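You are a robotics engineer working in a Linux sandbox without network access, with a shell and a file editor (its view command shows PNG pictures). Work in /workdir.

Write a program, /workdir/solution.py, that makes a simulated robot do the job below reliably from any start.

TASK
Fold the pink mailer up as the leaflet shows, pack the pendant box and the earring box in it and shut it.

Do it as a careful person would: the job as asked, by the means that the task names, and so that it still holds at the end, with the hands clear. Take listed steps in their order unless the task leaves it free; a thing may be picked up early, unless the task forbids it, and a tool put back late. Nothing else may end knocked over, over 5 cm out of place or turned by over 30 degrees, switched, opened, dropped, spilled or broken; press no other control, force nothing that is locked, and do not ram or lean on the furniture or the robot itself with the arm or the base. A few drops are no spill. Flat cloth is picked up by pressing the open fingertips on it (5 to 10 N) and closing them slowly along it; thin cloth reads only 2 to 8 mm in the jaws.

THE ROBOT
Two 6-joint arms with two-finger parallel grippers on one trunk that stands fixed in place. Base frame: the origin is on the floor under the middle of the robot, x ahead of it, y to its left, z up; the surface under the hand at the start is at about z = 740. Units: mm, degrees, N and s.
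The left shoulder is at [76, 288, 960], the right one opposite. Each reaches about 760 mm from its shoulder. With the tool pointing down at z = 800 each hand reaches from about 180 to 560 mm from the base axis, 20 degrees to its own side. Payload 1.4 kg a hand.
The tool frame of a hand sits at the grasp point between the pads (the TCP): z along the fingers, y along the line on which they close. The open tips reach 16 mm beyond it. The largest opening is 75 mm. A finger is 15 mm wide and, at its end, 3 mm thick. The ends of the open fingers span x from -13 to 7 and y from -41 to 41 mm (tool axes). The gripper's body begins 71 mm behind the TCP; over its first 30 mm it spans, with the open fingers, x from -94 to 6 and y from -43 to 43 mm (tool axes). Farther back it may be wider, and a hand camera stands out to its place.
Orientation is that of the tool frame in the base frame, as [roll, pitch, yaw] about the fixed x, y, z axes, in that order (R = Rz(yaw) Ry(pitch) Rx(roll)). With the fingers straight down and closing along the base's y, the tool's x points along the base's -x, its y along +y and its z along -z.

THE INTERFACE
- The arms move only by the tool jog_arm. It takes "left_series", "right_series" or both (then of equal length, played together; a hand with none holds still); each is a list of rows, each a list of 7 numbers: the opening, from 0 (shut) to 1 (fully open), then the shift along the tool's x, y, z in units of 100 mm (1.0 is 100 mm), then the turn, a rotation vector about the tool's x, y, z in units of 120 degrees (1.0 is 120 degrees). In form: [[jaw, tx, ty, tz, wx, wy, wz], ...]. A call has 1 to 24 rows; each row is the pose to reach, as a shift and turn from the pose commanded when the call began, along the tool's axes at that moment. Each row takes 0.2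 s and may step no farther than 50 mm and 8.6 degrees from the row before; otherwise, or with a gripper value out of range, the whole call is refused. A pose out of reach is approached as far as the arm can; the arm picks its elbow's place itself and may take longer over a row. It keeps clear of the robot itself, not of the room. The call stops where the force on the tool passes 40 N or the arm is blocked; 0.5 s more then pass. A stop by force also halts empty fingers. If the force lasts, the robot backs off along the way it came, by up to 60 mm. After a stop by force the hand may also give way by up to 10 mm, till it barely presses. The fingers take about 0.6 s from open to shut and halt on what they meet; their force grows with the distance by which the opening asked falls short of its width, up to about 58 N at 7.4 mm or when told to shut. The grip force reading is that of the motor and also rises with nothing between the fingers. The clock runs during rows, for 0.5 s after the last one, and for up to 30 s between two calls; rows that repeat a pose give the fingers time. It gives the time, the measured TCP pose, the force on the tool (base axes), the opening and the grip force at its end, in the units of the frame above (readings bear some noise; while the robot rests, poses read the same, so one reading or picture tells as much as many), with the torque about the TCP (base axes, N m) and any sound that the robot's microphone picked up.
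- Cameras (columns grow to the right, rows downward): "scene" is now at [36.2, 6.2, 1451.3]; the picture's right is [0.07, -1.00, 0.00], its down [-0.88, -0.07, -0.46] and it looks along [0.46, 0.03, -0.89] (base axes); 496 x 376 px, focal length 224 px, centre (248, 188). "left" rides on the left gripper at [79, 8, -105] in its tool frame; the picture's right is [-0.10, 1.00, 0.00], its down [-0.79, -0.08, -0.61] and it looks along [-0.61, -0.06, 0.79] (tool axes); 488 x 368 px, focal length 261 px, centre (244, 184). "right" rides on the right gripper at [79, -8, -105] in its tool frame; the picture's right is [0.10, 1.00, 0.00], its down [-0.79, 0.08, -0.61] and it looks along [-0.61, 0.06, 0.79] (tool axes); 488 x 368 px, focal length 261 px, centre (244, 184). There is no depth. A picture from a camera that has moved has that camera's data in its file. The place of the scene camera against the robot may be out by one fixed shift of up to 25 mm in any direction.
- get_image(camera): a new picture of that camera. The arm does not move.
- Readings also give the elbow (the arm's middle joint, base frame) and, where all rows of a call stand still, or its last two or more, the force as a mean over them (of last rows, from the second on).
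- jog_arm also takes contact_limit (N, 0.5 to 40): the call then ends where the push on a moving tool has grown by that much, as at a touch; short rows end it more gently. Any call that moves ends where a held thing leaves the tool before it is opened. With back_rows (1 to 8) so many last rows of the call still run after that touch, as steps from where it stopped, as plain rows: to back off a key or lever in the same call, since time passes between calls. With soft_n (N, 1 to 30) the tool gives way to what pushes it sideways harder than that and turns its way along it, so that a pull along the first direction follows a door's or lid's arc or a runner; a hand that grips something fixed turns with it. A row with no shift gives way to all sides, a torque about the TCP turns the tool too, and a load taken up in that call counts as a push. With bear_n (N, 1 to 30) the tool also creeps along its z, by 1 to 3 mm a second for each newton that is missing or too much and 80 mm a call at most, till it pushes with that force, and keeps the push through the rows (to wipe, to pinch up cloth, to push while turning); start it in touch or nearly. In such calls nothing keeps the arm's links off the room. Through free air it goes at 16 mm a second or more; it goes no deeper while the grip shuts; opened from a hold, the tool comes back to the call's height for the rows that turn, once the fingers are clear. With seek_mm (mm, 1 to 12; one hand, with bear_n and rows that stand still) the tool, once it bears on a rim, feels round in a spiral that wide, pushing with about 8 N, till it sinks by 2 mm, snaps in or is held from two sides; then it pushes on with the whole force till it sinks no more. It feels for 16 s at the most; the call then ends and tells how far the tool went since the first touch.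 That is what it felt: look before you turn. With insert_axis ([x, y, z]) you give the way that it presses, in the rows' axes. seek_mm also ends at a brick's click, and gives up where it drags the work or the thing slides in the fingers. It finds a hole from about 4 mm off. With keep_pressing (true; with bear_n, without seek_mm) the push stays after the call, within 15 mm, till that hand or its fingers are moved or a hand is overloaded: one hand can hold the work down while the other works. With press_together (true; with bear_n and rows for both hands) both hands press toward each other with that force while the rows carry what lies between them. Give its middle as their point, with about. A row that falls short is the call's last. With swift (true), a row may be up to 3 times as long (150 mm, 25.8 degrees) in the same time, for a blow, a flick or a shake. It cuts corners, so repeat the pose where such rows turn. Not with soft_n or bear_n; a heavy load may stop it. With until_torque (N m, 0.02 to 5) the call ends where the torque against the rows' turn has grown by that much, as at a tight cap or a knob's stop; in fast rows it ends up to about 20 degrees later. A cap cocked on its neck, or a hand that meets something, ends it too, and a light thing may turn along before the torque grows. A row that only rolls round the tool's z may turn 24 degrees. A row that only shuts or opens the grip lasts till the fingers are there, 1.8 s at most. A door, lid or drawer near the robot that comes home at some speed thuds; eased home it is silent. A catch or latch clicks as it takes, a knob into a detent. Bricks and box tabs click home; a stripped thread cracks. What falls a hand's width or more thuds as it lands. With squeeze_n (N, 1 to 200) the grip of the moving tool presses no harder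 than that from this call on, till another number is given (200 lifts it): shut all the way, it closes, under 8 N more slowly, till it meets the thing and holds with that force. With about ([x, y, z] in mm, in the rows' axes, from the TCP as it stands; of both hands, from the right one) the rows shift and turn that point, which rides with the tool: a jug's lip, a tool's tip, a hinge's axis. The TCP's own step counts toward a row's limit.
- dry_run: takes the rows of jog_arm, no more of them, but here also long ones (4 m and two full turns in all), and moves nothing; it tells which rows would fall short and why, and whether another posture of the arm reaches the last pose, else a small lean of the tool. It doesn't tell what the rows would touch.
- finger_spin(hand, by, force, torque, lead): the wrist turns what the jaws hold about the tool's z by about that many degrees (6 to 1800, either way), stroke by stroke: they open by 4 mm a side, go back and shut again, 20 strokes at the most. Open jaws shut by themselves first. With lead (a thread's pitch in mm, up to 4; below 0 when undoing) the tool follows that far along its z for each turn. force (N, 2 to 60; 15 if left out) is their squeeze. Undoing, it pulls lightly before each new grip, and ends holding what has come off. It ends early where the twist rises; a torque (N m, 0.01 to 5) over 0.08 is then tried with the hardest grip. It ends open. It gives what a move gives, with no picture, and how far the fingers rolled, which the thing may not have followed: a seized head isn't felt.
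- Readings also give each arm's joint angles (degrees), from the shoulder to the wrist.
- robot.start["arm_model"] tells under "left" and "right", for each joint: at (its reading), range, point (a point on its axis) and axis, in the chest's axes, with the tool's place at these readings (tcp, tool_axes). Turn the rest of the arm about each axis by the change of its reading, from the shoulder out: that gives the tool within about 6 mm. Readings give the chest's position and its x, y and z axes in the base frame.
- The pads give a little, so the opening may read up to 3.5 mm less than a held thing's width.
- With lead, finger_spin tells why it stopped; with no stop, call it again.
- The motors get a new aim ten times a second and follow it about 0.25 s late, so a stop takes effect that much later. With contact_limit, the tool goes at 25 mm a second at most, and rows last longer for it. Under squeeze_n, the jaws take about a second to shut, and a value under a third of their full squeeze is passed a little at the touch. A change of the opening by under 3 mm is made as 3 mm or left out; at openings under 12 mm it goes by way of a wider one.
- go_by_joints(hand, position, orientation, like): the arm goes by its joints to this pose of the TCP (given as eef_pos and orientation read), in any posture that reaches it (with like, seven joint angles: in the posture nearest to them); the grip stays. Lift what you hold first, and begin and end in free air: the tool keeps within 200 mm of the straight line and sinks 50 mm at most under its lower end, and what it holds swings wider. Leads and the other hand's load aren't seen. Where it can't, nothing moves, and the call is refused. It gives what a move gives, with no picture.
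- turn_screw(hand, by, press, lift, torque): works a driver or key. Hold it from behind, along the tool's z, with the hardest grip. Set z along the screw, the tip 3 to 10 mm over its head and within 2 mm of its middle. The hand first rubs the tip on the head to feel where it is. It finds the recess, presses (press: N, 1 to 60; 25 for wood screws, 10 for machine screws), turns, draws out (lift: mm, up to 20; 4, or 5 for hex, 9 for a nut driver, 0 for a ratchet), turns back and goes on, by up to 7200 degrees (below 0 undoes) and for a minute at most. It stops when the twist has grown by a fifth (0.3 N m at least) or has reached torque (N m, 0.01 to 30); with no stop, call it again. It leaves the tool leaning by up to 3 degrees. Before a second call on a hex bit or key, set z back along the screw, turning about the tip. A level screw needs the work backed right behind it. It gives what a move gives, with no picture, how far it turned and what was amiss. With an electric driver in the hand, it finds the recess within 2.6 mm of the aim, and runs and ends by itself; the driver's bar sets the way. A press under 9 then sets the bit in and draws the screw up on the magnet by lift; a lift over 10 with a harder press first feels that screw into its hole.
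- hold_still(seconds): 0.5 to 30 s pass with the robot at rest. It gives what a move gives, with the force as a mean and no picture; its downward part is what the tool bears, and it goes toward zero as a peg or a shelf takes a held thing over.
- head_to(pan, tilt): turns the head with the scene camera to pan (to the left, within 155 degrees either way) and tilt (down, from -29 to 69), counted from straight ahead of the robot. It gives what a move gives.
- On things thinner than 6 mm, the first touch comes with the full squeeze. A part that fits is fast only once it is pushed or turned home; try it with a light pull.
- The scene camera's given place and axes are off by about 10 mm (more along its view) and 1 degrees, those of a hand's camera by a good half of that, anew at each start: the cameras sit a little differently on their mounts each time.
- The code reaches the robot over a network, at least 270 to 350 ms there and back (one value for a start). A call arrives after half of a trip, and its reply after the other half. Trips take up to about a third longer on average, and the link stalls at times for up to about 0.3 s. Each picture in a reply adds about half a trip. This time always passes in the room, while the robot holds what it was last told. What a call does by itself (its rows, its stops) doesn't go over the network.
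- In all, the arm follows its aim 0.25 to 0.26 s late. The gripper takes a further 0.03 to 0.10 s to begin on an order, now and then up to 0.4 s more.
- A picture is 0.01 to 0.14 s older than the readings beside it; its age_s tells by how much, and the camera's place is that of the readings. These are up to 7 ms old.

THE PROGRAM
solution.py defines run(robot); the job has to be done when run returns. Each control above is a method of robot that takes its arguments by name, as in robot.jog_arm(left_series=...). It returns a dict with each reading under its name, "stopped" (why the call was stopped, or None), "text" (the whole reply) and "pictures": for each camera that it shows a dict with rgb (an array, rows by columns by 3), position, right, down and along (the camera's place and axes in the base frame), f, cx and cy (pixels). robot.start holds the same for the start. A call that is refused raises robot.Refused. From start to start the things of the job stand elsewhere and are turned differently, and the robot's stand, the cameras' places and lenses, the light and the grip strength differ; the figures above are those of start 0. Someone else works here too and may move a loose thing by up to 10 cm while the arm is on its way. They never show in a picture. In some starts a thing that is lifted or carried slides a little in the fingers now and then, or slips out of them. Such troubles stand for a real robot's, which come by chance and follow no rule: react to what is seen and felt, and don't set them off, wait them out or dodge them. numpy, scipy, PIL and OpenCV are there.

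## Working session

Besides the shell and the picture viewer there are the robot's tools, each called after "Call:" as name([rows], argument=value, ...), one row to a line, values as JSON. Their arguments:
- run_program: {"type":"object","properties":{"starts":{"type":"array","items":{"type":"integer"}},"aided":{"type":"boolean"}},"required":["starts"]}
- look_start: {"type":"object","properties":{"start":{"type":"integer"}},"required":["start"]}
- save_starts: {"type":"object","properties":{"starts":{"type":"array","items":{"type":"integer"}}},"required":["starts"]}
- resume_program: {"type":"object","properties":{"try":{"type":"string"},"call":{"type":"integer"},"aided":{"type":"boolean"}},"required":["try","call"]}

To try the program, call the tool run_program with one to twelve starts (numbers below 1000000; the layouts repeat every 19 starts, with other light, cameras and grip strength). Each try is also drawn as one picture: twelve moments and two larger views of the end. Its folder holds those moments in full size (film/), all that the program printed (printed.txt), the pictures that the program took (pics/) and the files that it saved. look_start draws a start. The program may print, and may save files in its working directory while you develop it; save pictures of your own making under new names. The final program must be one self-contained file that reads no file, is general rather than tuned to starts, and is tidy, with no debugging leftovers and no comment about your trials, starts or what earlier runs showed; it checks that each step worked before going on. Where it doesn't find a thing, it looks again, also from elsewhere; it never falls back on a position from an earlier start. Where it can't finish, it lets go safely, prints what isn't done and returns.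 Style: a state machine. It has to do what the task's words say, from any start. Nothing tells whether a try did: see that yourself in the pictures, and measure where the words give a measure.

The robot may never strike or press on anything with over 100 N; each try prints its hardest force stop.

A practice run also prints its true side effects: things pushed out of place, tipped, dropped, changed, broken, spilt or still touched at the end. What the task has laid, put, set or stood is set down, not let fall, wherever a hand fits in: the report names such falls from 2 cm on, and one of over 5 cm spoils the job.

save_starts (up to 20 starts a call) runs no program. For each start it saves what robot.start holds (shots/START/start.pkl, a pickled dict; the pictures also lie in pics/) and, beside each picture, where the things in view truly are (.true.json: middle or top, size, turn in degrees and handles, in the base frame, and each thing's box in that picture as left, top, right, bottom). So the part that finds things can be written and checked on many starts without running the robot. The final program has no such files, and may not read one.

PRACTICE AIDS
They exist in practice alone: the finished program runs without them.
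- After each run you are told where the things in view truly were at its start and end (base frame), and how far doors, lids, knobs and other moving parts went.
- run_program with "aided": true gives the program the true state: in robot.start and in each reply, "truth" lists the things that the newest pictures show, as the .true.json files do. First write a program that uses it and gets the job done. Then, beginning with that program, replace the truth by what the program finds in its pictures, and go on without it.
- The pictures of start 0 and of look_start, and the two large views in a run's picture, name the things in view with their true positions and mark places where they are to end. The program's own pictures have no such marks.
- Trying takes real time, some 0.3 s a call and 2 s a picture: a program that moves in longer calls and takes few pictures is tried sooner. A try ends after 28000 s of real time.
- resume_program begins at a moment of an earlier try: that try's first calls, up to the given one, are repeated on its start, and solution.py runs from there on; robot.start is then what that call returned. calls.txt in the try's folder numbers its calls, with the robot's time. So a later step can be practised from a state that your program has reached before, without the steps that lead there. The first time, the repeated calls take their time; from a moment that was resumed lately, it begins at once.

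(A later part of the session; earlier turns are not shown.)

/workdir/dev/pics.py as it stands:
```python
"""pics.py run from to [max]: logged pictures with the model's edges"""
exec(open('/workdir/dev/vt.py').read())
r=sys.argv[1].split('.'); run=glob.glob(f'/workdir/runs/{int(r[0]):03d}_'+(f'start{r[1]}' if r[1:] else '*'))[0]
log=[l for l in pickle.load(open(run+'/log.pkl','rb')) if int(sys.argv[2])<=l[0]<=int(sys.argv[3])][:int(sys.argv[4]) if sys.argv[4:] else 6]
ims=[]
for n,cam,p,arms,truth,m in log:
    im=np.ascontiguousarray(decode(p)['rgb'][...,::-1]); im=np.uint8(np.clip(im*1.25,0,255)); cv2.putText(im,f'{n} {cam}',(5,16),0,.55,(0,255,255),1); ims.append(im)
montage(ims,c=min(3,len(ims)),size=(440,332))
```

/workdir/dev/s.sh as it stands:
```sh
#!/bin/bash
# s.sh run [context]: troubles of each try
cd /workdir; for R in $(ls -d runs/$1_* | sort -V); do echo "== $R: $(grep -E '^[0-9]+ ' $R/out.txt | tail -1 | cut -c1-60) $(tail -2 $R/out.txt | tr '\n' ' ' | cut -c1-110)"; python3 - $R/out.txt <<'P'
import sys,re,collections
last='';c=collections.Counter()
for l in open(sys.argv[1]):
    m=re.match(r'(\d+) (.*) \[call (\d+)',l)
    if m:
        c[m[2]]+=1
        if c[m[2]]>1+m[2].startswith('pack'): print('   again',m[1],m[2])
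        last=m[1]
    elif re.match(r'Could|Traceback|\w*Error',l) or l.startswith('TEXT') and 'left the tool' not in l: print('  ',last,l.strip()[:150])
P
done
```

Call:
run_program(starts=[33,46,43,44,45,48,50,51,53,54], aided=true)

```text
start 33: the program ran to its end; ended at 1502 s after 614 calls; force stops 0; side effects: none; picture: runs/133_start33/film.png
truly, at the start (base frame, mm): pink mailer middle [287.0, 137.0, 741.0], turned -75.0 degrees; pendant box middle [486.0, -256.0, 757.0], turned -97.0 degrees; pink mailer inside top [291.0, 138.0, 743.0], turned -75.0 degrees; earring box middle [382.0, -243.0, 757.0], turned -97.0 degrees; pink mailer back wall middle [370.0, 160.0, 741.0], turned to -0.0 degrees (shut 90.0, open 0.0); order board middle [437.0, -250.0, 744.0], turned -97.0 degrees; pink mailer right outer wall middle [318.0, 22.0, 741.0], turned to -0.0 degrees (shut 90.0, open 0.0); pink mailer front wall middle [205.0, 115.0, 741.0], turned to 0.0 degrees (shut 90.0, open 0.0); pink mailer right back ear middle [396.0, 54.0, 741.0], turned to 0.0 degrees (shut 90.0, open 0.0); pink mailer left outer wall middle [256.0, 253.0, 741.0], turned to -0.0 degrees (shut 90.0, open 0.0); pink mailer right front ear middle [234.0, 11.0, 741.0], turned to -0.0 degrees (shut 90.0, open 0.0); pink mailer right wall top middle [327.0, -12.0, 741.0], turned to 0.0 degrees (shut 90.0, open 0.0); pink mailer left back ear middle [340.0, 264.0, 741.0], turned to 0.0 degrees (shut 90.0, open 0.0); pink mailer right inner wall middle [336.0, -45.0, 741.0], turned to 0.0 degrees (shut 90.0, open 0.0); pink mailer lid middle [451.0, 182.0, 741.0], turned to -0.0 degrees (shut 90.0, open 0.0); pink mailer left front ear middle [177.0, 221.0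, 741.0], turned to -0.0 degrees (shut 90.0, open 0.0)
truly, at the end (base frame, mm): pink mailer left wall top middle [441.0, 203.0, 805.0], turned to 82.7 degrees (shut 90.0, open 0.0); order board middle [437.0, -250.0, 744.0], turned -97.0 degrees; pink mailer left outer wall middle [441.0, 206.0, 773.0], turned to 89.6 degrees (shut 90.0, open 0.0); pink mailer left inner wall middle [441.0, 199.0, 774.0], turned to 96.6 degrees (shut 90.0, open 0.0); pink mailer left lid wing middle [442.0, 193.0, 779.0], turned to 95.2 degrees (shut 90.0, open 0.0); pink mailer front wall middle [384.0, 120.0, 773.0], turned to 89.4 degrees (shut 90.0, open 0.0); pink mailer lid middle [439.0, 118.0, 802.0], turned to 91.4 degrees (shut 90.0, open 0.0); pink mailer tuck flap middle [387.0, 119.0, 772.0], turned to 88.2 degrees (shut 90.0, open 0.0); pink mailer back wall middle [492.0, 116.0, 773.0], turned to 91.0 degrees (shut 90.0, open 0.0); pink mailer right wall top middle [436.0, 33.0, 805.0], turned to 85.6 degrees (shut 90.0, open 0.0); pink mailer right inner wall middle [436.0, 37.0, 774.0], turned to 93.7 degrees (shut 90.0, open 0.0); pink mailer right outer wall middle [436.0, 29.0, 773.0], turned to 89.6 degrees (shut 90.0, open 0.0)
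truly, parts that move: pink mailer back wall turns from 90 (shut) to 0 (open) degrees: -0 at the start, -0.1 to 162.6 on the way, 91 at the end; pink mailer right outer wall turns from 90 (shut) to 0 (open) degrees: -0 at the start, -0.1 to 90.4 on the way, 89.6 at the end; pink mailer front wall turns from 90 (shut) to 0 (open) degrees: 0 at the start, 0 to 89.8 on the way, 89.4 at the end; pink mailer right back ear turns from 90 (shut) to 0 (open) degrees: 0 at the start, -78.5 to 159.3 on the way, 89.5 at the end; pink mailer left outer wall turns from 90 (shut) to 0 (open) degrees: -0 at the start, -0 to 90.4 on the way, 89.6 at the end; pink mailer right front ear turns from 90 (shut) to 0 (open) degrees: -0 at the start, -0 to 164.8 on the way, 89.5 at the end; pink mailer right wall top turns from 90 (shut) to 0 (open) degrees: 0 at the start, -0.6 to 98.8 on the way, 85.6 at the end; pink mailer left back ear turns from 90 (shut) to 0 (open) degrees: 0 at the start, -78.5 to 170.8 on the way, 89.5 at the end

start 46: the program ran to its end; ended at 1544 s after 626 calls; force stops 0; side effects: none; picture: runs/133_start46/film.png
truly, at the start (base frame, mm): pink mailer middle [382.0, 155.0, 741.0], turned -53.0 degrees; pendant box middle [494.0, -193.0, 757.0], turned -119.0 degrees; pink mailer inside top [385.0, 158.0, 743.0], turned -53.0 degrees; earring box middle [403.0, -142.0, 757.0], turned -119.0 degrees; pink mailer front wall middle [314.0, 104.0, 741.0], turned to 0.0 degrees (shut 90.0, open 0.0); pink mailer left front ear middle [249.0, 192.0, 741.0], turned to -0.0 degrees (shut 90.0, open 0.0); pink mailer right front ear middle [380.0, 18.0, 741.0], turned to -0.0 degrees (shut 90.0, open 0.0); pink mailer left outer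 wall middle [310.0, 251.0, 741.0], turned to -0.0 degrees (shut 90.0, open 0.0); pink mailer left wall top middle [289.0, 279.0, 741.0], turned to 0.0 degrees (shut 90.0, open 0.0); pink mailer left inner wall middle [268.0, 306.0, 741.0], turned to 0.0 degrees (shut 90.0, open 0.0); pink mailer right outer wall middle [454.0, 59.0, 741.0], turned to -0.0 degrees (shut 90.0, open 0.0); pink mailer back wall middle [450.0, 207.0, 741.0], turned to -0.0 degrees (shut 90.0, open 0.0); pink mailer left back ear middle [384.0, 293.0, 741.0], turned to 0.0 degrees (shut 90.0, open 0.0); pink mailer right wall top middle [475.0, 31.0, 741.0], turned to 0.0 degrees (shut 90.0, open 0.0); pink mailer right back ear middle [514.0, 119.0, 741.0], turned to 0.0 degrees (shut 90.0, open 0.0); pink mailer right inner wall middle [495.0, 4.0, 741.0], turned to 0.0 degrees (shut 90.0, open 0.0)
truly, at the end (base frame, mm): pink mailer left wall top middle [428.0, 200.0, 805.0], turned to 88.4 degrees (shut 90.0, open 0.0); pink mailer left outer wall middle [428.0, 204.0, 773.0], turned to 89.6 degrees (shut 90.0, open 0.0); pink mailer left lid wing middle [430.0, 190.0, 779.0], turned to 94.4 degrees (shut 90.0, open 0.0); order board middle [450.0, -169.0, 744.0], turned -119.0 degrees; pink mailer lid middle [431.0, 115.0, 802.0], turned to 91.3 degrees (shut 90.0, open 0.0); pink mailer front wall middle [376.0, 114.0, 773.0], turned to 89.4 degrees (shut 90.0, open 0.0); pink mailer tuck flap middle [379.0, 114.0, 772.0], turned to 88.3 degrees (shut 90.0, open 0.0); pink mailer back wall middle [484.0, 116.0, 773.0], turned to 91.0 degrees (shut 90.0, open 0.0); pink mailer right wall top middle [432.0, 30.0, 805.0], turned to 87.9 degrees (shut 90.0, open 0.0); pink mailer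 right inner wall middle [432.0, 33.0, 774.0], turned to 92.3 degrees (shut 90.0, open 0.0); pink mailer right outer wall middle [432.0, 27.0, 773.0], turned to 89.6 degrees (shut 90.0, open 0.0)
truly, parts that move: pink mailer front wall turns from 90 (shut) to 0 (open) degrees: 0 at the start, 0 to 89.8 on the way, 89.4 at the end; pink mailer left front ear turns from 90 (shut) to 0 (open) degrees: -0 at the start, -1.5 to 169.4 on the way, 89.5 at the end; pink mailer right front ear turns from 90 (shut) to 0 (open) degrees: -0 at the start, -0 to 165.4 on the way, 89.5 at the end; pink mailer left outer wall turns from 90 (shut) to 0 (open) degrees: -0 at the start, -0 to 90.4 on the way, 89.6 at the end; pink mailer left wall top turns from 90 (shut) to 0 (open) degrees: 0 at the start, -0.1 to 99.2 on the way, 88.4 at the end; pink mailer left inner wall turns from 90 (shut) to 0 (open) degrees: 0 at the start, -0.1 to 98.8 on the way, 91 at the end; pink mailer right outer wall turns from 90 (shut) to 0 (open) degrees: -0 at the start, -1 to 90.4 on the way, 89.6 at the end; pink mailer back wall turns from 90 (shut) to 0 (open) degrees: -0 at the start, -0.2 to 162.5 on the way, 91 at the end

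start 43: the program ran to its end; ended at 1482 s after 599 calls; force stops 0; side effects: none; picture: runs/133_start43/film.png
truly, at the start (base frame, mm): pink mailer middle [367.0, 188.0, 741.0], turned -124.0 degrees; pendant box middle [294.0, -219.0, 757.0], turned 175.0 degrees; pink mailer inside top [370.0, 186.0, 743.0], turned -124.0 degrees; earring box middle [304.0, -114.0, 757.0], turned 175.0 degrees; pink mailer front wall middle [296.0, 235.0, 741.0], turned to 0.0 degrees (shut 90.0, open 0.0); pink mailer left front ear middle [357.0, 325.0, 741.0], turned to -0.0 degrees (shut 90.0, open 0.0); pink mailer left outer wall middle [434.0, 288.0, 741.0], turned to -0.0 degrees (shut 90.0, open 0.0); pink mailer right front ear middle [237.0, 144.0, 741.0], turned to -0.0 degrees (shut 90.0, open 0.0); pink mailer back wall middle [438.0, 141.0, 741.0], turned to -0.0 degrees (shut 90.0, open 0.0); pink mailer right outer wall middle [300.0, 88.0, 741.0], turned to -0.0 degrees (shut 90.0, open 0.0); pink mailer left wall top middle [453.0, 317.0, 741.0], turned to 0.0 degrees (shut 90.0, open 0.0); pink mailer left back ear middle [497.0, 232.0, 741.0], turned to 0.0 degrees (shut 90.0, open 0.0); pink mailer right wall top middle [281.0, 59.0, 741.0], turned to 0.0 degrees (shut 90.0, open 0.0); pink mailer left inner wall middle [472.0, 345.0, 741.0], turned to 0.0 degrees (shut 90.0, open 0.0); pink mailer right back ear middle [377.0, 51.0, 741.0], turned to 0.0 degrees (shut 90.0, open 0.0); order board middle [299.0, -169.0, 744.0], turned 175.0 degrees
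truly, at the end (base frame, mm): pink mailer left wall top middle [428.0, 195.0, 805.0], turned to 87.6 degrees (shut 90.0, open 0.0); pink mailer left outer wall middle [428.0, 198.0, 773.0], turned to 89.6 degrees (shut 90.0, open 0.0); pink mailer left lid wing middle [430.0, 184.0, 779.0], turned to 97.1 degrees (shut 90.0, open 0.0); order board middle [299.0, -169.0, 744.0], turned 175.0 degrees; pink mailer lid middle [431.0, 110.0, 802.0], turned to 91.3 degrees (shut 90.0, open 0.0); pink mailer front wall middle [377.0, 108.0, 773.0], turned to 89.3 degrees (shut 90.0, open 0.0); pink mailer tuck flap middle [380.0, 108.0, 772.0], turned to 88.2 degrees (shut 90.0, open 0.0); pink mailer back wall middle [484.0, 111.0, 773.0], turned to 91.0 degrees (shut 90.0, open 0.0); pink mailer right wall top middle [434.0, 24.0, 805.0], turned to 85.6 degrees (shut 90.0, open 0.0); pink mailer right inner wall middle [434.0, 28.0, 774.0], turned to 93.7 degrees (shut 90.0, open 0.0); pink mailer right outer wall middle [434.0, 21.0, 773.0], turned to 89.6 degrees (shut 90.0, open 0.0)
truly, parts that move: pink mailer front wall turns from 90 (shut) to 0 (open) degrees: 0 at the start, 0 to 89.8 on the way, 89.3 at the end; pink mailer left front ear turns from 90 (shut) to 0 (open) degrees: -0 at the start, -1.5 to 170.5 on the way, 89.5 at the end; pink mailer left outer wall turns from 90 (shut) to 0 (open) degrees: -0 at the start, -0 to 90.4 on the way, 89.6 at the end; pink mailer right front ear turns from 90 (shut) to 0 (open) degrees: -0 at the start, -0 to 165.5 on the way, 89.5 at the end; pink mailer back wall turns from 90 (shut) to 0 (open) degrees: -0 at the start, -0.1 to 161.9 on the way, 91 at the end; pink mailer right outer wall turns from 90 (shut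) to 0 (open) degrees: -0 at the start, -0.7 to 90.4 on the way, 89.6 at the end; pink mailer left wall top turns from 90 (shut) to 0 (open) degrees: 0 at the start, -0.1 to 99 on the way, 87.6 at the end; pink mailer left back ear turns from 90 (shut) to 0 (open) degrees: 0 at the start, -75.7 to 172 on the way, 89.5 at the end

start 44: the program ran to its end; ended at 1532 s after 623 calls; force stops 0; side effects: none; picture: runs/133_start44/film.png
truly, at the start (base frame, mm): pink mailer middle [495.0, 218.0, 741.0], turned -101.0 degrees; pendant box middle [577.0, -188.0, 757.0], turned 157.0 degrees; pink mailer inside top [498.0, 217.0, 743.0], turned -101.0 degrees; earring box middle [618.0, -91.0, 757.0], turned 157.0 degrees; pink mailer front wall middle [411.0, 234.0, 741.0], turned to 0.0 degrees (shut 90.0, open 0.0); pink mailer right front ear middle [392.0, 127.0, 741.0], turned to -0.0 degrees (shut 90.0, open 0.0); pink mailer left front ear middle [432.0, 340.0, 741.0], turned to -0.0 degrees (shut 90.0, open 0.0); pink mailer right outer wall middle [472.0, 100.0, 741.0], turned to -0.0 degrees (shut 90.0, open 0.0); pink mailer right wall top middle [466.0, 66.0, 741.0], turned to 0.0 degrees (shut 90.0, open 0.0); pink mailer left outer wall middle [517.0, 336.0, 741.0], turned to -0.0 degrees (shut 90.0, open 0.0); pink mailer right inner wall middle [460.0, 32.0, 741.0], turned to 0.0 degrees (shut 90.0, open 0.0); pink mailer left wall top middle [523.0, 370.0, 741.0], turned to 0.0 degrees (shut 90.0, open 0.0); pink mailer back wall middle [579.0, 202.0, 741.0], turned to -0.0 degrees (shut 90.0, open 0.0); pink mailer right back ear middle [557.0, 96.0, 741.0], turned to 0.0 degrees (shut 90.0, open 0.0); pink mailer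 left inner wall middle [529.0, 404.0, 741.0], turned to 0.0 degrees (shut 90.0, open 0.0); pink mailer left back ear middle [597.0, 309.0, 741.0], turned to 0.0 degrees (shut 90.0, open 0.0)
truly, at the end (base frame, mm): pink mailer left wall top middle [422.0, 199.0, 805.0], turned to 82.9 degrees (shut 90.0, open 0.0); pink mailer left outer wall middle [422.0, 202.0, 773.0], turned to 89.6 degrees (shut 90.0, open 0.0); pink mailer left inner wall middle [422.0, 195.0, 774.0], turned to 96.4 degrees (shut 90.0, open 0.0); pink mailer left lid wing middle [423.0, 188.0, 779.0], turned to 95.5 degrees (shut 90.0, open 0.0); pink mailer lid middle [425.0, 114.0, 802.0], turned to 91.4 degrees (shut 90.0, open 0.0); pink mailer front wall middle [370.0, 112.0, 773.0], turned to 89.3 degrees (shut 90.0, open 0.0); pink mailer back wall middle [477.0, 115.0, 773.0], turned to 91.0 degrees (shut 90.0, open 0.0); pink mailer right wall top middle [426.0, 28.0, 804.0], turned to 91.1 degrees (shut 90.0, open 0.0); pink mailer right inner wall middle [426.0, 32.0, 773.0], turned to 88.3 degrees (shut 90.0, open 0.0); order board middle [597.0, -142.0, 744.0], turned 157.0 degrees
truly, parts that move: pink mailer front wall turns from 90 (shut) to 0 (open) degrees: 0 at the start, -0.2 to 89.8 on the way, 89.3 at the end; pink mailer right front ear turns from 90 (shut) to 0 (open) degrees: -0 at the start, -0 to 160.7 on the way, 89.5 at the end; pink mailer left front ear turns from 90 (shut) to 0 (open) degrees: -0 at the start, -1.5 to 166.6 on the way, 89.5 at the end; pink mailer right outer wall turns from 90 (shut) to 0 (open) degrees: -0 at the start, -0.1 to 90.4 on the way, 89.6 at the end; pink mailer right wall top turns from 90 (shut) to 0 (open) degrees: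 0 at the start, -0.6 to 98.6 on the way, 91.1 at the end; pink mailer left outer wall turns from 90 (shut) to 0 (open) degrees: -0 at the start, -0 to 90.4 on the way, 89.6 at the end; pink mailer right inner wall turns from 90 (shut) to 0 (open) degrees: 0 at the start, -0.1 to 111.4 on the way, 88.3 at the end; pink mailer left wall top turns from 90 (shut) to 0 (open) degrees: 0 at the start, -0.1 to 99.2 on the way, 82.9 at the end

start 45: the program ran to its end; ended at 1579 s after 658 calls; force stops 0; side effects: none; picture: runs/133_start45/film.png
truly, at the start (base frame, mm): pink mailer middle [290.0, 56.0, 741.0], turned -68.0 degrees; pendant box middle [389.0, -315.0, 757.0], turned -173.0 degrees; pink mailer inside top [293.0, 57.0, 743.0], turned -68.0 degrees; earring box middle [376.0, -210.0, 757.0], turned -173.0 degrees; pink mailer front wall middle [211.0, 24.0, 741.0], turned to 0.0 degrees (shut 90.0, open 0.0); order board middle [383.0, -265.0, 744.0], turned -173.0 degrees; pink mailer back wall middle [369.0, 88.0, 741.0], turned to -0.0 degrees (shut 90.0, open 0.0); pink mailer right inner wall middle [360.0, -120.0, 741.0], turned to 0.0 degrees (shut 90.0, open 0.0); pink mailer right outer wall middle [335.0, -55.0, 741.0], turned to -0.0 degrees (shut 90.0, open 0.0); pink mailer right front ear middle [252.0, -76.0, 741.0], turned to -0.0 degrees (shut 90.0, open 0.0); pink mailer left outer wall middle [245.0, 167.0, 741.0], turned to -0.0 degrees (shut 90.0, open 0.0); pink mailer left front ear middle [171.0, 125.0, 741.0], turned to -0.0 degrees (shut 90.0, open 0.0); pink mailer right wall top middle [348.0, -88.0, 741.0], turned to 0.0 degrees (shut 90.0, open 0.0); pink mailer right back ear middle [408.0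, -14.0, 741.0], turned to 0.0 degrees (shut 90.0, open 0.0); pink mailer left back ear middle [327.0, 188.0, 741.0], turned to 0.0 degrees (shut 90.0, open 0.0); pink mailer left wall top middle [232.0, 199.0, 741.0], turned to 0.0 degrees (shut 90.0, open 0.0)
truly, at the end (base frame, mm): pink mailer middle [431.0, 106.0, 741.0], turned -88.0 degrees; order board middle [383.0, -265.0, 744.0], turned -173.0 degrees; pink mailer left wall top middle [429.0, 192.0, 805.0], turned to 82.3 degrees (shut 90.0, open 0.0); pink mailer left outer wall middle [429.0, 195.0, 773.0], turned to 89.6 degrees (shut 90.0, open 0.0); pink mailer left inner wall middle [429.0, 188.0, 774.0], turned to 97.0 degrees (shut 90.0, open 0.0); pink mailer left lid wing middle [430.0, 181.0, 779.0], turned to 94.7 degrees (shut 90.0, open 0.0); pink mailer lid middle [432.0, 106.0, 802.0], turned to 91.2 degrees (shut 90.0, open 0.0); pink mailer front wall middle [377.0, 105.0, 773.0], turned to 89.3 degrees (shut 90.0, open 0.0); pink mailer tuck flap middle [380.0, 105.0, 772.0], turned to 88.3 degrees (shut 90.0, open 0.0); pink mailer back wall middle [485.0, 108.0, 773.0], turned to 91.0 degrees (shut 90.0, open 0.0); pink mailer right wall top middle [434.0, 21.0, 805.0], turned to 90.4 degrees (shut 90.0, open 0.0); pink mailer right inner wall middle [433.0, 25.0, 773.0], turned to 89.0 degrees (shut 90.0, open 0.0); pink mailer right outer wall middle [434.0, 18.0, 773.0], turned to 89.6 degrees (shut 90.0, open 0.0)
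truly, parts that move: pink mailer front wall turns from 90 (shut) to 0 (open) degrees: 0 at the start, 0 to 89.8 on the way, 89.3 at the end; pink mailer back wall turns from 90 (shut) to 0 (open) degrees: -0 at the start, -0.1 to 161.2 on the way, 91 at the end; pink mailer right inner wall turns from 90 (shut) to 0 (open) degrees: 0 at the start, 0 to 111.8 on the way, 89 at the end; pink mailer right outer wall turns from 90 (shut) to 0 (open) degrees: -0 at the start, -0.8 to 90.4 on the way, 89.6 at the end; pink mailer right front ear turns from 90 (shut) to 0 (open) degrees: -0 at the start, -0 to 163.4 on the way, 89.5 at the end; pink mailer left outer wall turns from 90 (shut) to 0 (open) degrees: -0 at the start, -0 to 90.4 on the way, 89.6 at the end; pink mailer left front ear turns from 90 (shut) to 0 (open) degrees: -0 at the start, -2 to 168.5 on the way, 89.5 at the end; pink mailer right wall top turns from 90 (shut) to 0 (open) degrees: 0 at the start, -0.7 to 98.3 on the way, 90.4 at the end

start 48: the program ran to its end; ended at 1137 s after 421 calls; force stops 0; side effects: none; picture: runs/133_start48/film.png
truly, at the start (base frame, mm): pink mailer middle [434.0, 232.0, 741.0], turned -92.0 degrees; pendant box middle [509.0, -93.0, 757.0], turned -23.0 degrees; pink mailer inside top [438.0, 231.0, 743.0], turned -92.0 degrees; earring box middle [468.0, -189.0, 757.0], turned -23.0 degrees; pink mailer right front ear middle [347.0, 126.0, 741.0], turned to -0.0 degrees (shut 90.0, open 0.0); pink mailer front wall middle [349.0, 234.0, 741.0], turned to 0.0 degrees (shut 90.0, open 0.0); pink mailer right outer wall middle [430.0, 112.0, 741.0], turned to -0.0 degrees (shut 90.0, open 0.0); pink mailer right wall top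 middle [429.0, 77.0, 741.0], turned to 0.0 degrees (shut 90.0, open 0.0); pink mailer right inner wall middle [428.0, 43.0, 741.0], turned to 0.0 degrees (shut 90.0, open 0.0); pink mailer left front ear middle [354.0, 343.0, 741.0], turned to -0.0 degrees (shut 90.0, open 0.0); pink mailer right back ear middle [515.0, 120.0, 741.0], turned to 0.0 degrees (shut 90.0, open 0.0); pink mailer back wall middle [520.0, 229.0, 741.0], turned to -0.0 degrees (shut 90.0, open 0.0); pink mailer left outer wall middle [438.0, 351.0, 741.0], turned to -0.0 degrees (shut 90.0, open 0.0); pink mailer left wall top middle [439.0, 386.0, 741.0], turned to 0.0 degrees (shut 90.0, open 0.0); pink mailer left back ear middle [522.0, 338.0, 741.0], turned to 0.0 degrees (shut 90.0, open 0.0); pink mailer left inner wall middle [440.0, 421.0, 741.0], turned to 0.0 degrees (shut 90.0, open 0.0)
truly, at the end (base frame, mm): pink mailer middle [436.0, 226.0, 742.0], turned -91.0 degrees; pink mailer inside top [440.0, 226.0, 743.0], turned -91.0 degrees; pink mailer back wall middle [521.0, 225.0, 742.0], turned to -0.0 degrees (shut 90.0, open 0.0); pink mailer right outer wall middle [434.0, 106.0, 742.0], turned to -0.0 degrees (shut 90.0, open 0.0); pink mailer right back ear middle [518.0, 116.0, 742.0], turned to 0.0 degrees (shut 90.0, open 0.0); pink mailer front wall middle [350.0, 227.0, 742.0], turned to 0.0 degrees (shut 90.0, open 0.0); pink mailer right wall top middle [434.0, 71.0, 742.0], turned to -0.2 degrees (shut 90.0, open 0.0); pink mailer right front ear middle [350.0, 118.0, 742.0], turned to 0.0 degrees (shut 90.0, open 0.0); pink mailer right inner wall middle [433.0, 37.0, 742.0], turned to 0.2 degrees (shut 90.0, open 0.0); pink mailer lid middle [605.0, 224.0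, 742.0], turned to 0.0 degrees (shut 90.0, open 0.0); pink mailer left outer wall middle [437.0, 346.0, 742.0], turned to 0.0 degrees (shut 90.0, open 0.0); pink mailer left back ear middle [521.0, 334.0, 742.0], turned to 0.0 degrees (shut 90.0, open 0.0); pink mailer right lid wing middle [604.0, 124.0, 742.0], turned to 0.0 degrees (shut 90.0, open 0.0); pink mailer left front ear middle [353.0, 336.0, 742.0], turned to 0.0 degrees (shut 90.0, open 0.0); pink mailer left wall top middle [437.0, 381.0, 742.0], turned to -0.0 degrees (shut 90.0, open 0.0); pink mailer left lid wing middle [606.0, 324.0, 742.0], turned to 0.0 degrees (shut 90.0, open 0.0)
truly, parts that move: pink mailer right front ear turns from 90 (shut) to 0 (open) degrees: -0 at the start, -0 to -0 on the way, 0 at the end; pink mailer front wall turns from 90 (shut) to 0 (open) degrees: 0 at the start, 0 to 0 on the way, 0 at the end; pink mailer right outer wall turns from 90 (shut) to 0 (open) degrees: -0 at the start, -0 to -0 on the way, -0 at the end; pink mailer right wall top turns from 90 (shut) to 0 (open) degrees: 0 at the start, -0.2 to 0 on the way, -0.2 at the end; pink mailer right inner wall turns from 90 (shut) to 0 (open) degrees: 0 at the start, 0 to 0.2 on the way, 0.2 at the end; pink mailer left front ear turns from 90 (shut) to 0 (open) degrees: -0 at the start, -0 to -0 on the way, 0 at the end; pink mailer right back ear turns from 90 (shut) to 0 (open) degrees: 0 at the start, 0 to 0 on the way, 0 at the end; pink mailer back wall turns from 90 (shut) to 0 (open) degrees: -0 at the start, -0 to -0 on the way, -0 at the end

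start 50: the program ran to its end; ended at 1549 s after 612 calls; force stops 0; side effects: none; picture: runs/133_start50/film.png
truly, at the start (base frame, mm): pink mailer middle [290.0, 248.0, 741.0], turned -66.0 degrees; pendant box middle [371.0, -163.0, 757.0], turned -172.0 degrees; pink mailer inside top [293.0, 249.0, 743.0], turned -66.0 degrees; earring box middle [357.0, -59.0, 757.0], turned -172.0 degrees; pink mailer back wall middle [368.0, 282.0, 741.0], turned to -0.0 degrees (shut 90.0, open 0.0); pink mailer lid middle [445.0, 315.0, 741.0], turned to -0.0 degrees (shut 90.0, open 0.0); pink mailer left back ear middle [323.0, 381.0, 741.0], turned to 0.0 degrees (shut 90.0, open 0.0); pink mailer left lid wing middle [405.0, 407.0, 741.0], turned to 0.0 degrees (shut 90.0, open 0.0); order board middle [364.0, -114.0, 744.0], turned -172.0 degrees; pink mailer right back ear middle [410.0, 182.0, 741.0], turned to 0.0 degrees (shut 90.0, open 0.0); pink mailer right lid wing middle [485.0, 224.0, 741.0], turned to 0.0 degrees (shut 90.0, open 0.0); pink mailer tuck flap middle [519.0, 347.0, 741.0], turned to -0.0 degrees (shut 90.0, open 0.0); pink mailer left outer wall middle [242.0, 358.0, 741.0], turned to -0.0 degrees (shut 90.0, open 0.0); pink mailer right inner wall middle [365.0, 74.0, 741.0], turned to 0.0 degrees (shut 90.0, open 0.0); pink mailer right front ear middle [256.0, 114.0, 741.0], turned to -0.0 degrees (shut 90.0, open 0.0); pink mailer right wall top middle [352.0, 106.0, 741.0], turned to 0.0 degrees (shut 90.0, open 0.0)
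truly, at the end (base frame, mm): pink mailer left wall top middle [428.0, 203.0, 805.0], turned to 83.3 degrees (shut 90.0, open 0.0); pink mailer left outer wall middle [428.0, 207.0, 773.0], turned to 89.6 degrees (shut 90.0, open 0.0); pink mailer left inner wall middle [428.0, 200.0, 774.0], turned to 96.0 degrees (shut 90.0, open 0.0); pink mailer left lid wing middle [429.0, 192.0, 779.0], turned to 96.8 degrees (shut 90.0, open 0.0); pink mailer lid middle [428.0, 118.0, 802.0], turned to 91.4 degrees (shut 90.0, open 0.0); pink mailer front wall middle [373.0, 118.0, 773.0], turned to 89.4 degrees (shut 90.0, open 0.0); pink mailer tuck flap middle [376.0, 118.0, 772.0], turned to 88.2 degrees (shut 90.0, open 0.0); order board middle [364.0, -114.0, 744.0], turned -172.0 degrees; pink mailer back wall middle [481.0, 118.0, 773.0], turned to 91.0 degrees (shut 90.0, open 0.0); pink mailer right wall top middle [427.0, 33.0, 805.0], turned to 86.8 degrees (shut 90.0, open 0.0); pink mailer right inner wall middle [427.0, 36.0, 774.0], turned to 93.0 degrees (shut 90.0, open 0.0); pink mailer right outer wall middle [427.0, 30.0, 773.0], turned to 89.6 degrees (shut 90.0, open 0.0); mailer leaflet middle [740.0, 322.0, 873.0], turned -100.0 degrees
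truly, parts that move: pink mailer back wall turns from 90 (shut) to 0 (open) degrees: -0 at the start, -0.1 to 161.3 on the way, 91 at the end; pink mailer lid turns from 90 (shut) to 0 (open) degrees: -0 at the start, -14 to 91.5 on the way, 91.4 at the end; pink mailer left back ear turns from 90 (shut) to 0 (open) degrees: 0 at the start, -74 to 169.1 on the way, 89.5 at the end; pink mailer left lid wing turns from 90 (shut) to 0 (open) degrees: 0 at the start, -22.3 to 172 on the way, 96.8 at the end; pink mailer right back ear turns from 90 (shut) to 0 (open) degrees: 0 at the start, -74 to 156.6 on the way, 89.5 at the end; pink mailer right lid wing turns from 90 (shut) to 0 (open) degrees: 0 at the start, 0 to 172 on the way, 95.8 at the end; pink mailer tuck flap turns from 90 (shut) to 0 (open) degrees: -0 at the start, -2.1 to 115.3 on the way, 88.2 at the end; pink mailer left outer wall turns from 90 (shut) to 0 (open) degrees: -0 at the start, -0 to 90.4 on the way, 89.6 at the end

start 51: the program ran to its end; ended at 1411 s after 596 calls; force stops 0; side effects: none; picture: runs/133_start51/film.png
truly, at the start (base frame, mm): pink mailer middle [338.0, 166.0, 741.0], turned -113.0 degrees; pendant box middle [403.0, -161.0, 757.0], turned 126.0 degrees; pink mailer inside top [342.0, 164.0, 743.0], turned -113.0 degrees; earring box middle [487.0, -99.0, 757.0], turned 126.0 degrees; order board middle [443.0, -131.0, 744.0], turned 126.0 degrees; pink mailer right inner wall middle [263.0, -8.0, 741.0], turned to 0.0 degrees (shut 90.0, open 0.0); pink mailer front wall middle [260.0, 200.0, 741.0], turned to 0.0 degrees (shut 90.0, open 0.0); pink mailer left outer wall middle [386.0, 276.0, 741.0], turned to -0.0 degrees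 (shut 90.0, open 0.0); pink mailer back wall middle [417.0, 132.0, 741.0], turned to -0.0 degrees (shut 90.0, open 0.0); pink mailer right wall top middle [277.0, 24.0, 741.0], turned to 0.0 degrees (shut 90.0, open 0.0); pink mailer left front ear middle [304.0, 299.0, 741.0], turned to -0.0 degrees (shut 90.0, open 0.0); pink mailer right back ear middle [372.0, 33.0, 741.0], turned to 0.0 degrees (shut 90.0, open 0.0); pink mailer left back ear middle [459.0, 232.0, 741.0], turned to 0.0 degrees (shut 90.0, open 0.0); pink mailer left wall top middle [400.0, 308.0, 741.0], turned to 0.0 degrees (shut 90.0, open 0.0); pink mailer right outer wall middle [291.0, 56.0, 741.0], turned to -0.0 degrees (shut 90.0, open 0.0); pink mailer right lid wing middle [454.0, 6.0, 741.0], turned to 0.0 degrees (shut 90.0, open 0.0)
truly, at the end (base frame, mm): pink mailer middle [423.0, 127.0, 741.0], turned -88.0 degrees; pink mailer left wall top middle [420.0, 212.0, 805.0], turned to 82.7 degrees (shut 90.0, open 0.0); pink mailer left outer wall middle [420.0, 215.0, 773.0], turned to 89.6 degrees (shut 90.0, open 0.0); pink mailer left inner wall middle [420.0, 208.0, 774.0], turned to 96.6 degrees (shut 90.0, open 0.0); pink mailer lid middle [423.0, 127.0, 802.0], turned to 91.4 degrees (shut 90.0, open 0.0); pink mailer front wall middle [368.0, 125.0, 773.0], turned to 89.4 degrees (shut 90.0, open 0.0); pink mailer tuck flap middle [371.0, 125.0, 772.0], turned to 88.2 degrees (shut 90.0, open 0.0); order board middle [443.0, -131.0, 744.0], turned 126.0 degrees; pink mailer right wall top middle [425.0, 42.0, 804.0], turned to 92.4 degrees (shut 90.0, open 0.0); pink mailer right inner wall middle [425.0, 46.0, 773.0], turned to 86.9 degrees (shut 90.0, open 0.0);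 pink mailer right outer wall middle [426.0, 38.0, 773.0], turned to 89.6 degrees (shut 90.0, open 0.0)
truly, parts that move: pink mailer right inner wall turns from 90 (shut) to 0 (open) degrees: 0 at the start, -0.2 to 109.6 on the way, 86.9 at the end; pink mailer front wall turns from 90 (shut) to 0 (open) degrees: 0 at the start, 0 to 89.7 on the way, 89.4 at the end; pink mailer left outer wall turns from 90 (shut) to 0 (open) degrees: -0 at the start, -0 to 90.4 on the way, 89.6 at the end; pink mailer back wall turns from 90 (shut) to 0 (open) degrees: -0 at the start, -0.1 to 162.6 on the way, 91 at the end; pink mailer right wall top turns from 90 (shut) to 0 (open) degrees: 0 at the start, -0.7 to 98.8 on the way, 92.4 at the end; pink mailer left front ear turns from 90 (shut) to 0 (open) degrees: -0 at the start, -1.5 to 168.3 on the way, 89.5 at the end; pink mailer right back ear turns from 90 (shut) to 0 (open) degrees: 0 at the start, -78.7 to 160.3 on the way, 89.5 at the end; pink mailer left back ear turns from 90 (shut) to 0 (open) degrees: 0 at the start, -78.7 to 171.9 on the way, 89.5 at the end

start 53: the program ran to its end; ended at 1523 s after 611 calls; force stops 0; side effects: none; picture: runs/133_start53/film.png
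truly, at the start (base frame, mm): pink mailer middle [313.0, 165.0, 741.0], turned -103.0 degrees; pendant box middle [444.0, -218.0, 757.0], turned -135.0 degrees; pink mailer inside top [316.0, 164.0, 743.0], turned -103.0 degrees; earring box middle [369.0, -144.0, 757.0], turned -135.0 degrees; pink mailer right outer wall middle [285.0, 48.0, 741.0], turned to -0.0 degrees (shut 90.0, open 0.0); pink mailer back wall middle [396.0, 145.0, 741.0], turned to -0.0 degrees (shut 90.0, open 0.0); pink mailer front wall middle [230.0, 184.0, 741.0], turned to 0.0 degrees (shut 90.0, open 0.0); pink mailer right back ear middle [369.0, 39.0, 741.0], turned to 0.0 degrees (shut 90.0, open 0.0); pink mailer right front ear middle [205.0, 78.0, 741.0], turned to -0.0 degrees (shut 90.0, open 0.0); pink mailer right wall top middle [277.0, 14.0, 741.0], turned to 0.0 degrees (shut 90.0, open 0.0); pink mailer right inner wall middle [269.0, -19.0, 741.0], turned to 0.0 degrees (shut 90.0, open 0.0); pink mailer left outer wall middle [341.0, 281.0, 741.0], turned to -0.0 degrees (shut 90.0, open 0.0); pink mailer left back ear middle [420.0, 251.0, 741.0], turned to 0.0 degrees (shut 90.0, open 0.0); pink mailer left front ear middle [256.0, 290.0, 741.0], turned to -0.0 degrees (shut 90.0, open 0.0); pink mailer lid middle [477.0, 125.0, 741.0], turned to -0.0 degrees (shut 90.0, open 0.0); pink mailer right lid wing middle [454.0, 28.0, 741.0], turned to 0.0 degrees (shut 90.0, open 0.0)
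truly, at the end (base frame, mm): pink mailer left wall top middle [417.0, 194.0, 805.0], turned to 81.4 degrees (shut 90.0, open 0.0); pink mailer left outer wall middle [417.0, 197.0, 773.0], turned to 89.6 degrees (shut 90.0, open 0.0); pink mailer left inner wall middle [417.0, 190.0, 775.0], turned to 97.9 degrees (shut 90.0, open 0.0); pink mailer left lid wing middle [419.0, 184.0, 779.0], turned to 94.7 degrees (shut 90.0, open 0.0); order board middle [408.0, -183.0, 744.0], turned -135.0 degrees; pink mailer lid middle [420.0, 109.0, 802.0], turned to 91.3 degrees (shut 90.0, open 0.0); pink mailer front wall middle [366.0, 107.0, 773.0], turned to 89.4 degrees (shut 90.0, open 0.0); pink mailer tuck flap middle [369.0, 107.0, 772.0], turned to 88.2 degrees (shut 90.0, open 0.0); pink mailer back wall middle [473.0, 111.0, 773.0], turned to 91.0 degrees (shut 90.0, open 0.0); pink mailer right wall top middle [423.0, 24.0, 804.0], turned to 91.3 degrees (shut 90.0, open 0.0); pink mailer right inner wall middle [423.0, 27.0, 773.0], turned to 88.1 degrees (shut 90.0, open 0.0)
truly, parts that move: pink mailer right outer wall turns from 90 (shut) to 0 (open) degrees: -0 at the start, -0.9 to 90.4 on the way, 89.6 at the end; pink mailer back wall turns from 90 (shut) to 0 (open) degrees: -0 at the start, -0.1 to 162.6 on the way, 91 at the end; pink mailer front wall turns from 90 (shut) to 0 (open) degrees: 0 at the start, 0 to 89.8 on the way, 89.4 at the end; pink mailer right back ear turns from 90 (shut) to 0 (open) degrees: 0 at the start, -78.8 to 154.1 on the way, 89.5 at the end; pink mailer right front ear turns from 90 (shut) to 0 (open) degrees: -0 at the start, -0 to 163 on the way, 89.5 at the end; pink mailer right wall top turns from 90 (shut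) to 0 (open) degrees: 0 at the start, -0.7 to 98.1 on the way, 91.3 at the end; pink mailer right inner wall turns from 90 (shut) to 0 (open) degrees: 0 at the start, 0 to 111.9 on the way, 88.1 at the end; pink mailer left outer wall turns from 90 (shut) to 0 (open) degrees: -0 at the start, -0 to 90.4 on the way, 89.6 at the end

start 54: the program ran to its end; ended at 1502 s after 614 calls; force stops 0; side effects: none; picture: runs/133_start54/film.png
truly, at the start (base frame, mm): pink mailer middle [289.0, 53.0, 741.0], turned -71.0 degrees; pendant box middle [388.0, -245.0, 757.0], turned 135.0 degrees; pink mailer inside top [293.0, 55.0, 743.0], turned -71.0 degrees; earring box middle [462.0, -171.0, 757.0], turned 135.0 degrees; pink mailer back wall middle [370.0, 82.0, 741.0], turned to -0.0 degrees (shut 90.0, open 0.0); pink mailer left back ear middle [333.0, 184.0, 741.0], turned to 0.0 degrees (shut 90.0, open 0.0); pink mailer left outer wall middle [250.0, 167.0, 741.0], turned to -0.0 degrees (shut 90.0, open 0.0); pink mailer front wall middle [209.0, 25.0, 741.0], turned to 0.0 degrees (shut 90.0, open 0.0); pink mailer lid middle [450.0, 109.0, 741.0], turned to -0.0 degrees (shut 90.0, open 0.0); pink mailer right back ear middle [405.0, -22.0, 741.0], turned to 0.0 degrees (shut 90.0, open 0.0); pink mailer right outer wall middle [329.0, -60.0, 741.0], turned to -0.0 degrees (shut 90.0, open 0.0); pink mailer left wall top middle [239.0, 200.0, 741.0], turned to 0.0 degrees (shut 90.0, open 0.0); pink mailer left front ear middle [174.0, 129.0, 741.0], turned to -0.0 degrees (shut 90.0, open 0.0); pink mailer left lid wing middle [417.0, 204.0, 741.0], turned to 0.0 degrees (shut 90.0, open 0.0); pink mailer right lid wing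 middle [483.0, 14.0, 741.0], turned to 0.0 degrees (shut 90.0, open 0.0); pink mailer right wall top middle [340.0, -93.0, 741.0], turned to 0.0 degrees (shut 90.0, open 0.0)
truly, at the end (base frame, mm): pink mailer left wall top middle [412.0, 205.0, 805.0], turned to 82.3 degrees (shut 90.0, open 0.0); pink mailer left outer wall middle [412.0, 209.0, 773.0], turned to 89.6 degrees (shut 90.0, open 0.0); pink mailer left inner wall middle [413.0, 202.0, 774.0], turned to 97.0 degrees (shut 90.0, open 0.0); pink mailer left lid wing middle [414.0, 195.0, 779.0], turned to 95.4 degrees (shut 90.0, open 0.0); order board middle [423.0, -210.0, 744.0], turned 135.0 degrees; pink mailer lid middle [419.0, 121.0, 802.0], turned to 91.3 degrees (shut 90.0, open 0.0); pink mailer front wall middle [364.0, 116.0, 773.0], turned to 89.4 degrees (shut 90.0, open 0.0); pink mailer tuck flap middle [368.0, 117.0, 772.0], turned to 88.3 degrees (shut 90.0, open 0.0); pink mailer back wall middle [472.0, 125.0, 773.0], turned to 91.0 degrees (shut 90.0, open 0.0); pink mailer right wall top middle [425.0, 36.0, 805.0], turned to 86.0 degrees (shut 90.0, open 0.0); pink mailer right inner wall middle [425.0, 39.0, 774.0], turned to 93.3 degrees (shut 90.0, open 0.0); pink mailer right outer wall middle [425.0, 32.0, 773.0], turned to 89.6 degrees (shut 90.0, open 0.0)
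truly, parts that move: pink mailer back wall turns from 90 (shut) to 0 (open) degrees: -0 at the start, -0.1 to 162.6 on the way, 91 at the end; pink mailer left back ear turns from 90 (shut) to 0 (open) degrees: 0 at the start, -78.5 to 170.4 on the way, 89.5 at the end; pink mailer left outer wall turns from 90 (shut) to 0 (open) degrees: -0 at the start, -0 to 90.4 on the way, 89.6 at the end; pink mailer front wall turns from 90 (shut) to 0 (open) degrees: 0 at the start, 0 to 90.2 on the way, 89.4 at the end; pink mailer lid turns from 90 (shut) to 0 (open) degrees: -0 at the start, -13.7 to 91.5 on the way, 91.3 at the end; pink mailer right back ear turns from 90 (shut) to 0 (open) degrees: 0 at the start, -78.5 to 154.5 on the way, 90 at the end; pink mailer right outer wall turns from 90 (shut) to 0 (open) degrees: -0 at the start, -0.6 to 90.4 on the way, 89.6 at the end; pink mailer left wall top turns from 90 (shut) to 0 (open) degrees: 0 at the start, -0.1 to 99.2 on the way, 82.3 at the end
```

```bash
cd /workdir; dev/s.sh 133; grep -h slip runs/133_*/out.txt | paste -s; cut -c1-170 runs/133_start48/out.txt | head -30; python3 dev/pics.py 133.48 1 45 12
```

```text
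== runs/133_start33: 39 stand clear [call 613 t 1496 cpu 109] The mailer is folded, packed and shut. END cpu 108 wall 925 calls 614 
== runs/133_start43: 38 stand clear [call 598 t 1477 cpu 103] The mailer is folded, packed and shut. END cpu 103 wall 916 calls 599 
== runs/133_start44: 39 stand clear [call 622 t 1527 cpu 105] The mailer is folded, packed and shut. END cpu 104 wall 916 calls 623 
== runs/133_start45: 41 stand clear [call 657 t 1573 cpu 115] The mailer is folded, packed and shut. END cpu 115 wall 974 calls 658 
   again 3 move the mailer to work on the back wall
   10 Could not crease the back wall: the left hand cannot reach its aim.
   again 11 crease the back wall
   15 Could not set the back wall upright: the right hand cannot reach its aim.
== runs/133_start46: 39 stand clear [call 625 t 1538 cpu 105] The mailer is folded, packed and shut. END cpu 105 wall 941 calls 626 
   again 3 move the mailer to work on the back wall
== runs/133_start48: 5 survey the table [call 421 t 1137 cpu 104] STOPPED END cpu 104 wall 523 calls 421 
   1 Could not survey the table: the right hand has too few views of the blank.
   again 2 survey the table
   2 Could not survey the table: the right hand has too few views of the blank.
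   again 3 survey the table
   3 Could not survey the table: the right hand has too few views of the blank.
   again 4 survey the table
   4 Could not survey the table: the right hand has too few views of the blank.
   again 5 survey the table
== runs/133_start50: 40 stand clear [call 611 t 1543 cpu 109] The mailer is folded, packed and shut. END cpu 108 wall 931 calls 612 
== runs/133_start51: 38 stand clear [call 595 t 1405 cpu 102] The mailer is folded, packed and shut. END cpu 102 wall 887 calls 596 
== runs/133_start53: 39 stand clear [call 610 t 1518 cpu 106] The mailer is folded, packed and shut. END cpu 105 wall 939 calls 611 
== runs/133_start54: 39 stand clear [call 613 t 1496 cpu 105] The mailer is folded, packed and shut. END cpu 104 wall 943 calls 614 
   13 Could not set the back wall upright: the right hand cannot reach its aim.
slip -3.0 [-5.4 -1.9 -0.3]	slip 5.0 [2.1 -1.3 -0.1]	slip 1.0 [2.2 -0.6 0.6]	slip 4.0 [2.5 0.2 2.2]	slip 8.0 [2.2 -1.1 2.6]	slip 12.0 [4. 0.7 3.6]	slip -4.0 [-1. -3. -0.2]	slip 5.0 [4.8 -3.4 1.6]	slip -3.0 [-1.4 1.4 0.1]	slip -9.0 [-4.7 1.3 -1.2]	slip 1.0 [2.7 -2.4 -0.3]	slip 5.0 [1.6 -2.1 0.9]	slip 1.0 [2.5 2.4 -0.7]	slip -4.0 [-0.3 2.3 0.8]	slip 0.0 [-0.8 -1. 4.7]	slip -2.0 [-3.5 -0.1 2.7]	slip 4.0 [4.9 1.7 -0.6]	slip -4.0 [-4.9 0.9 2. ]
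1 survey the table [call 0 t 0 cpu 0]
!! ['prepare', 'prepare', 'calibrate']
Could not survey the table: the right hand has too few views of the blank.
2 survey the table [call 103 t 277 cpu 27]
!! ['prepare', 'prepare', 'calibrate']
Could not survey the table: the right hand has too few views of the blank.
3 survey the table [call 208 t 562 cpu 54]
!! ['prepare', 'prepare', 'calibrate']
Could not survey the table: the right hand has too few views of the blank.
4 survey the table [call 316 t 856 cpu 79]
!! ['prepare', 'prepare', 'calibrate']
Could not survey the table: the right hand has too few views of the blank.
5 survey the table [call 421 t 1137 cpu 104]
STOPPED
END cpu 104 wall 523 calls 421
```

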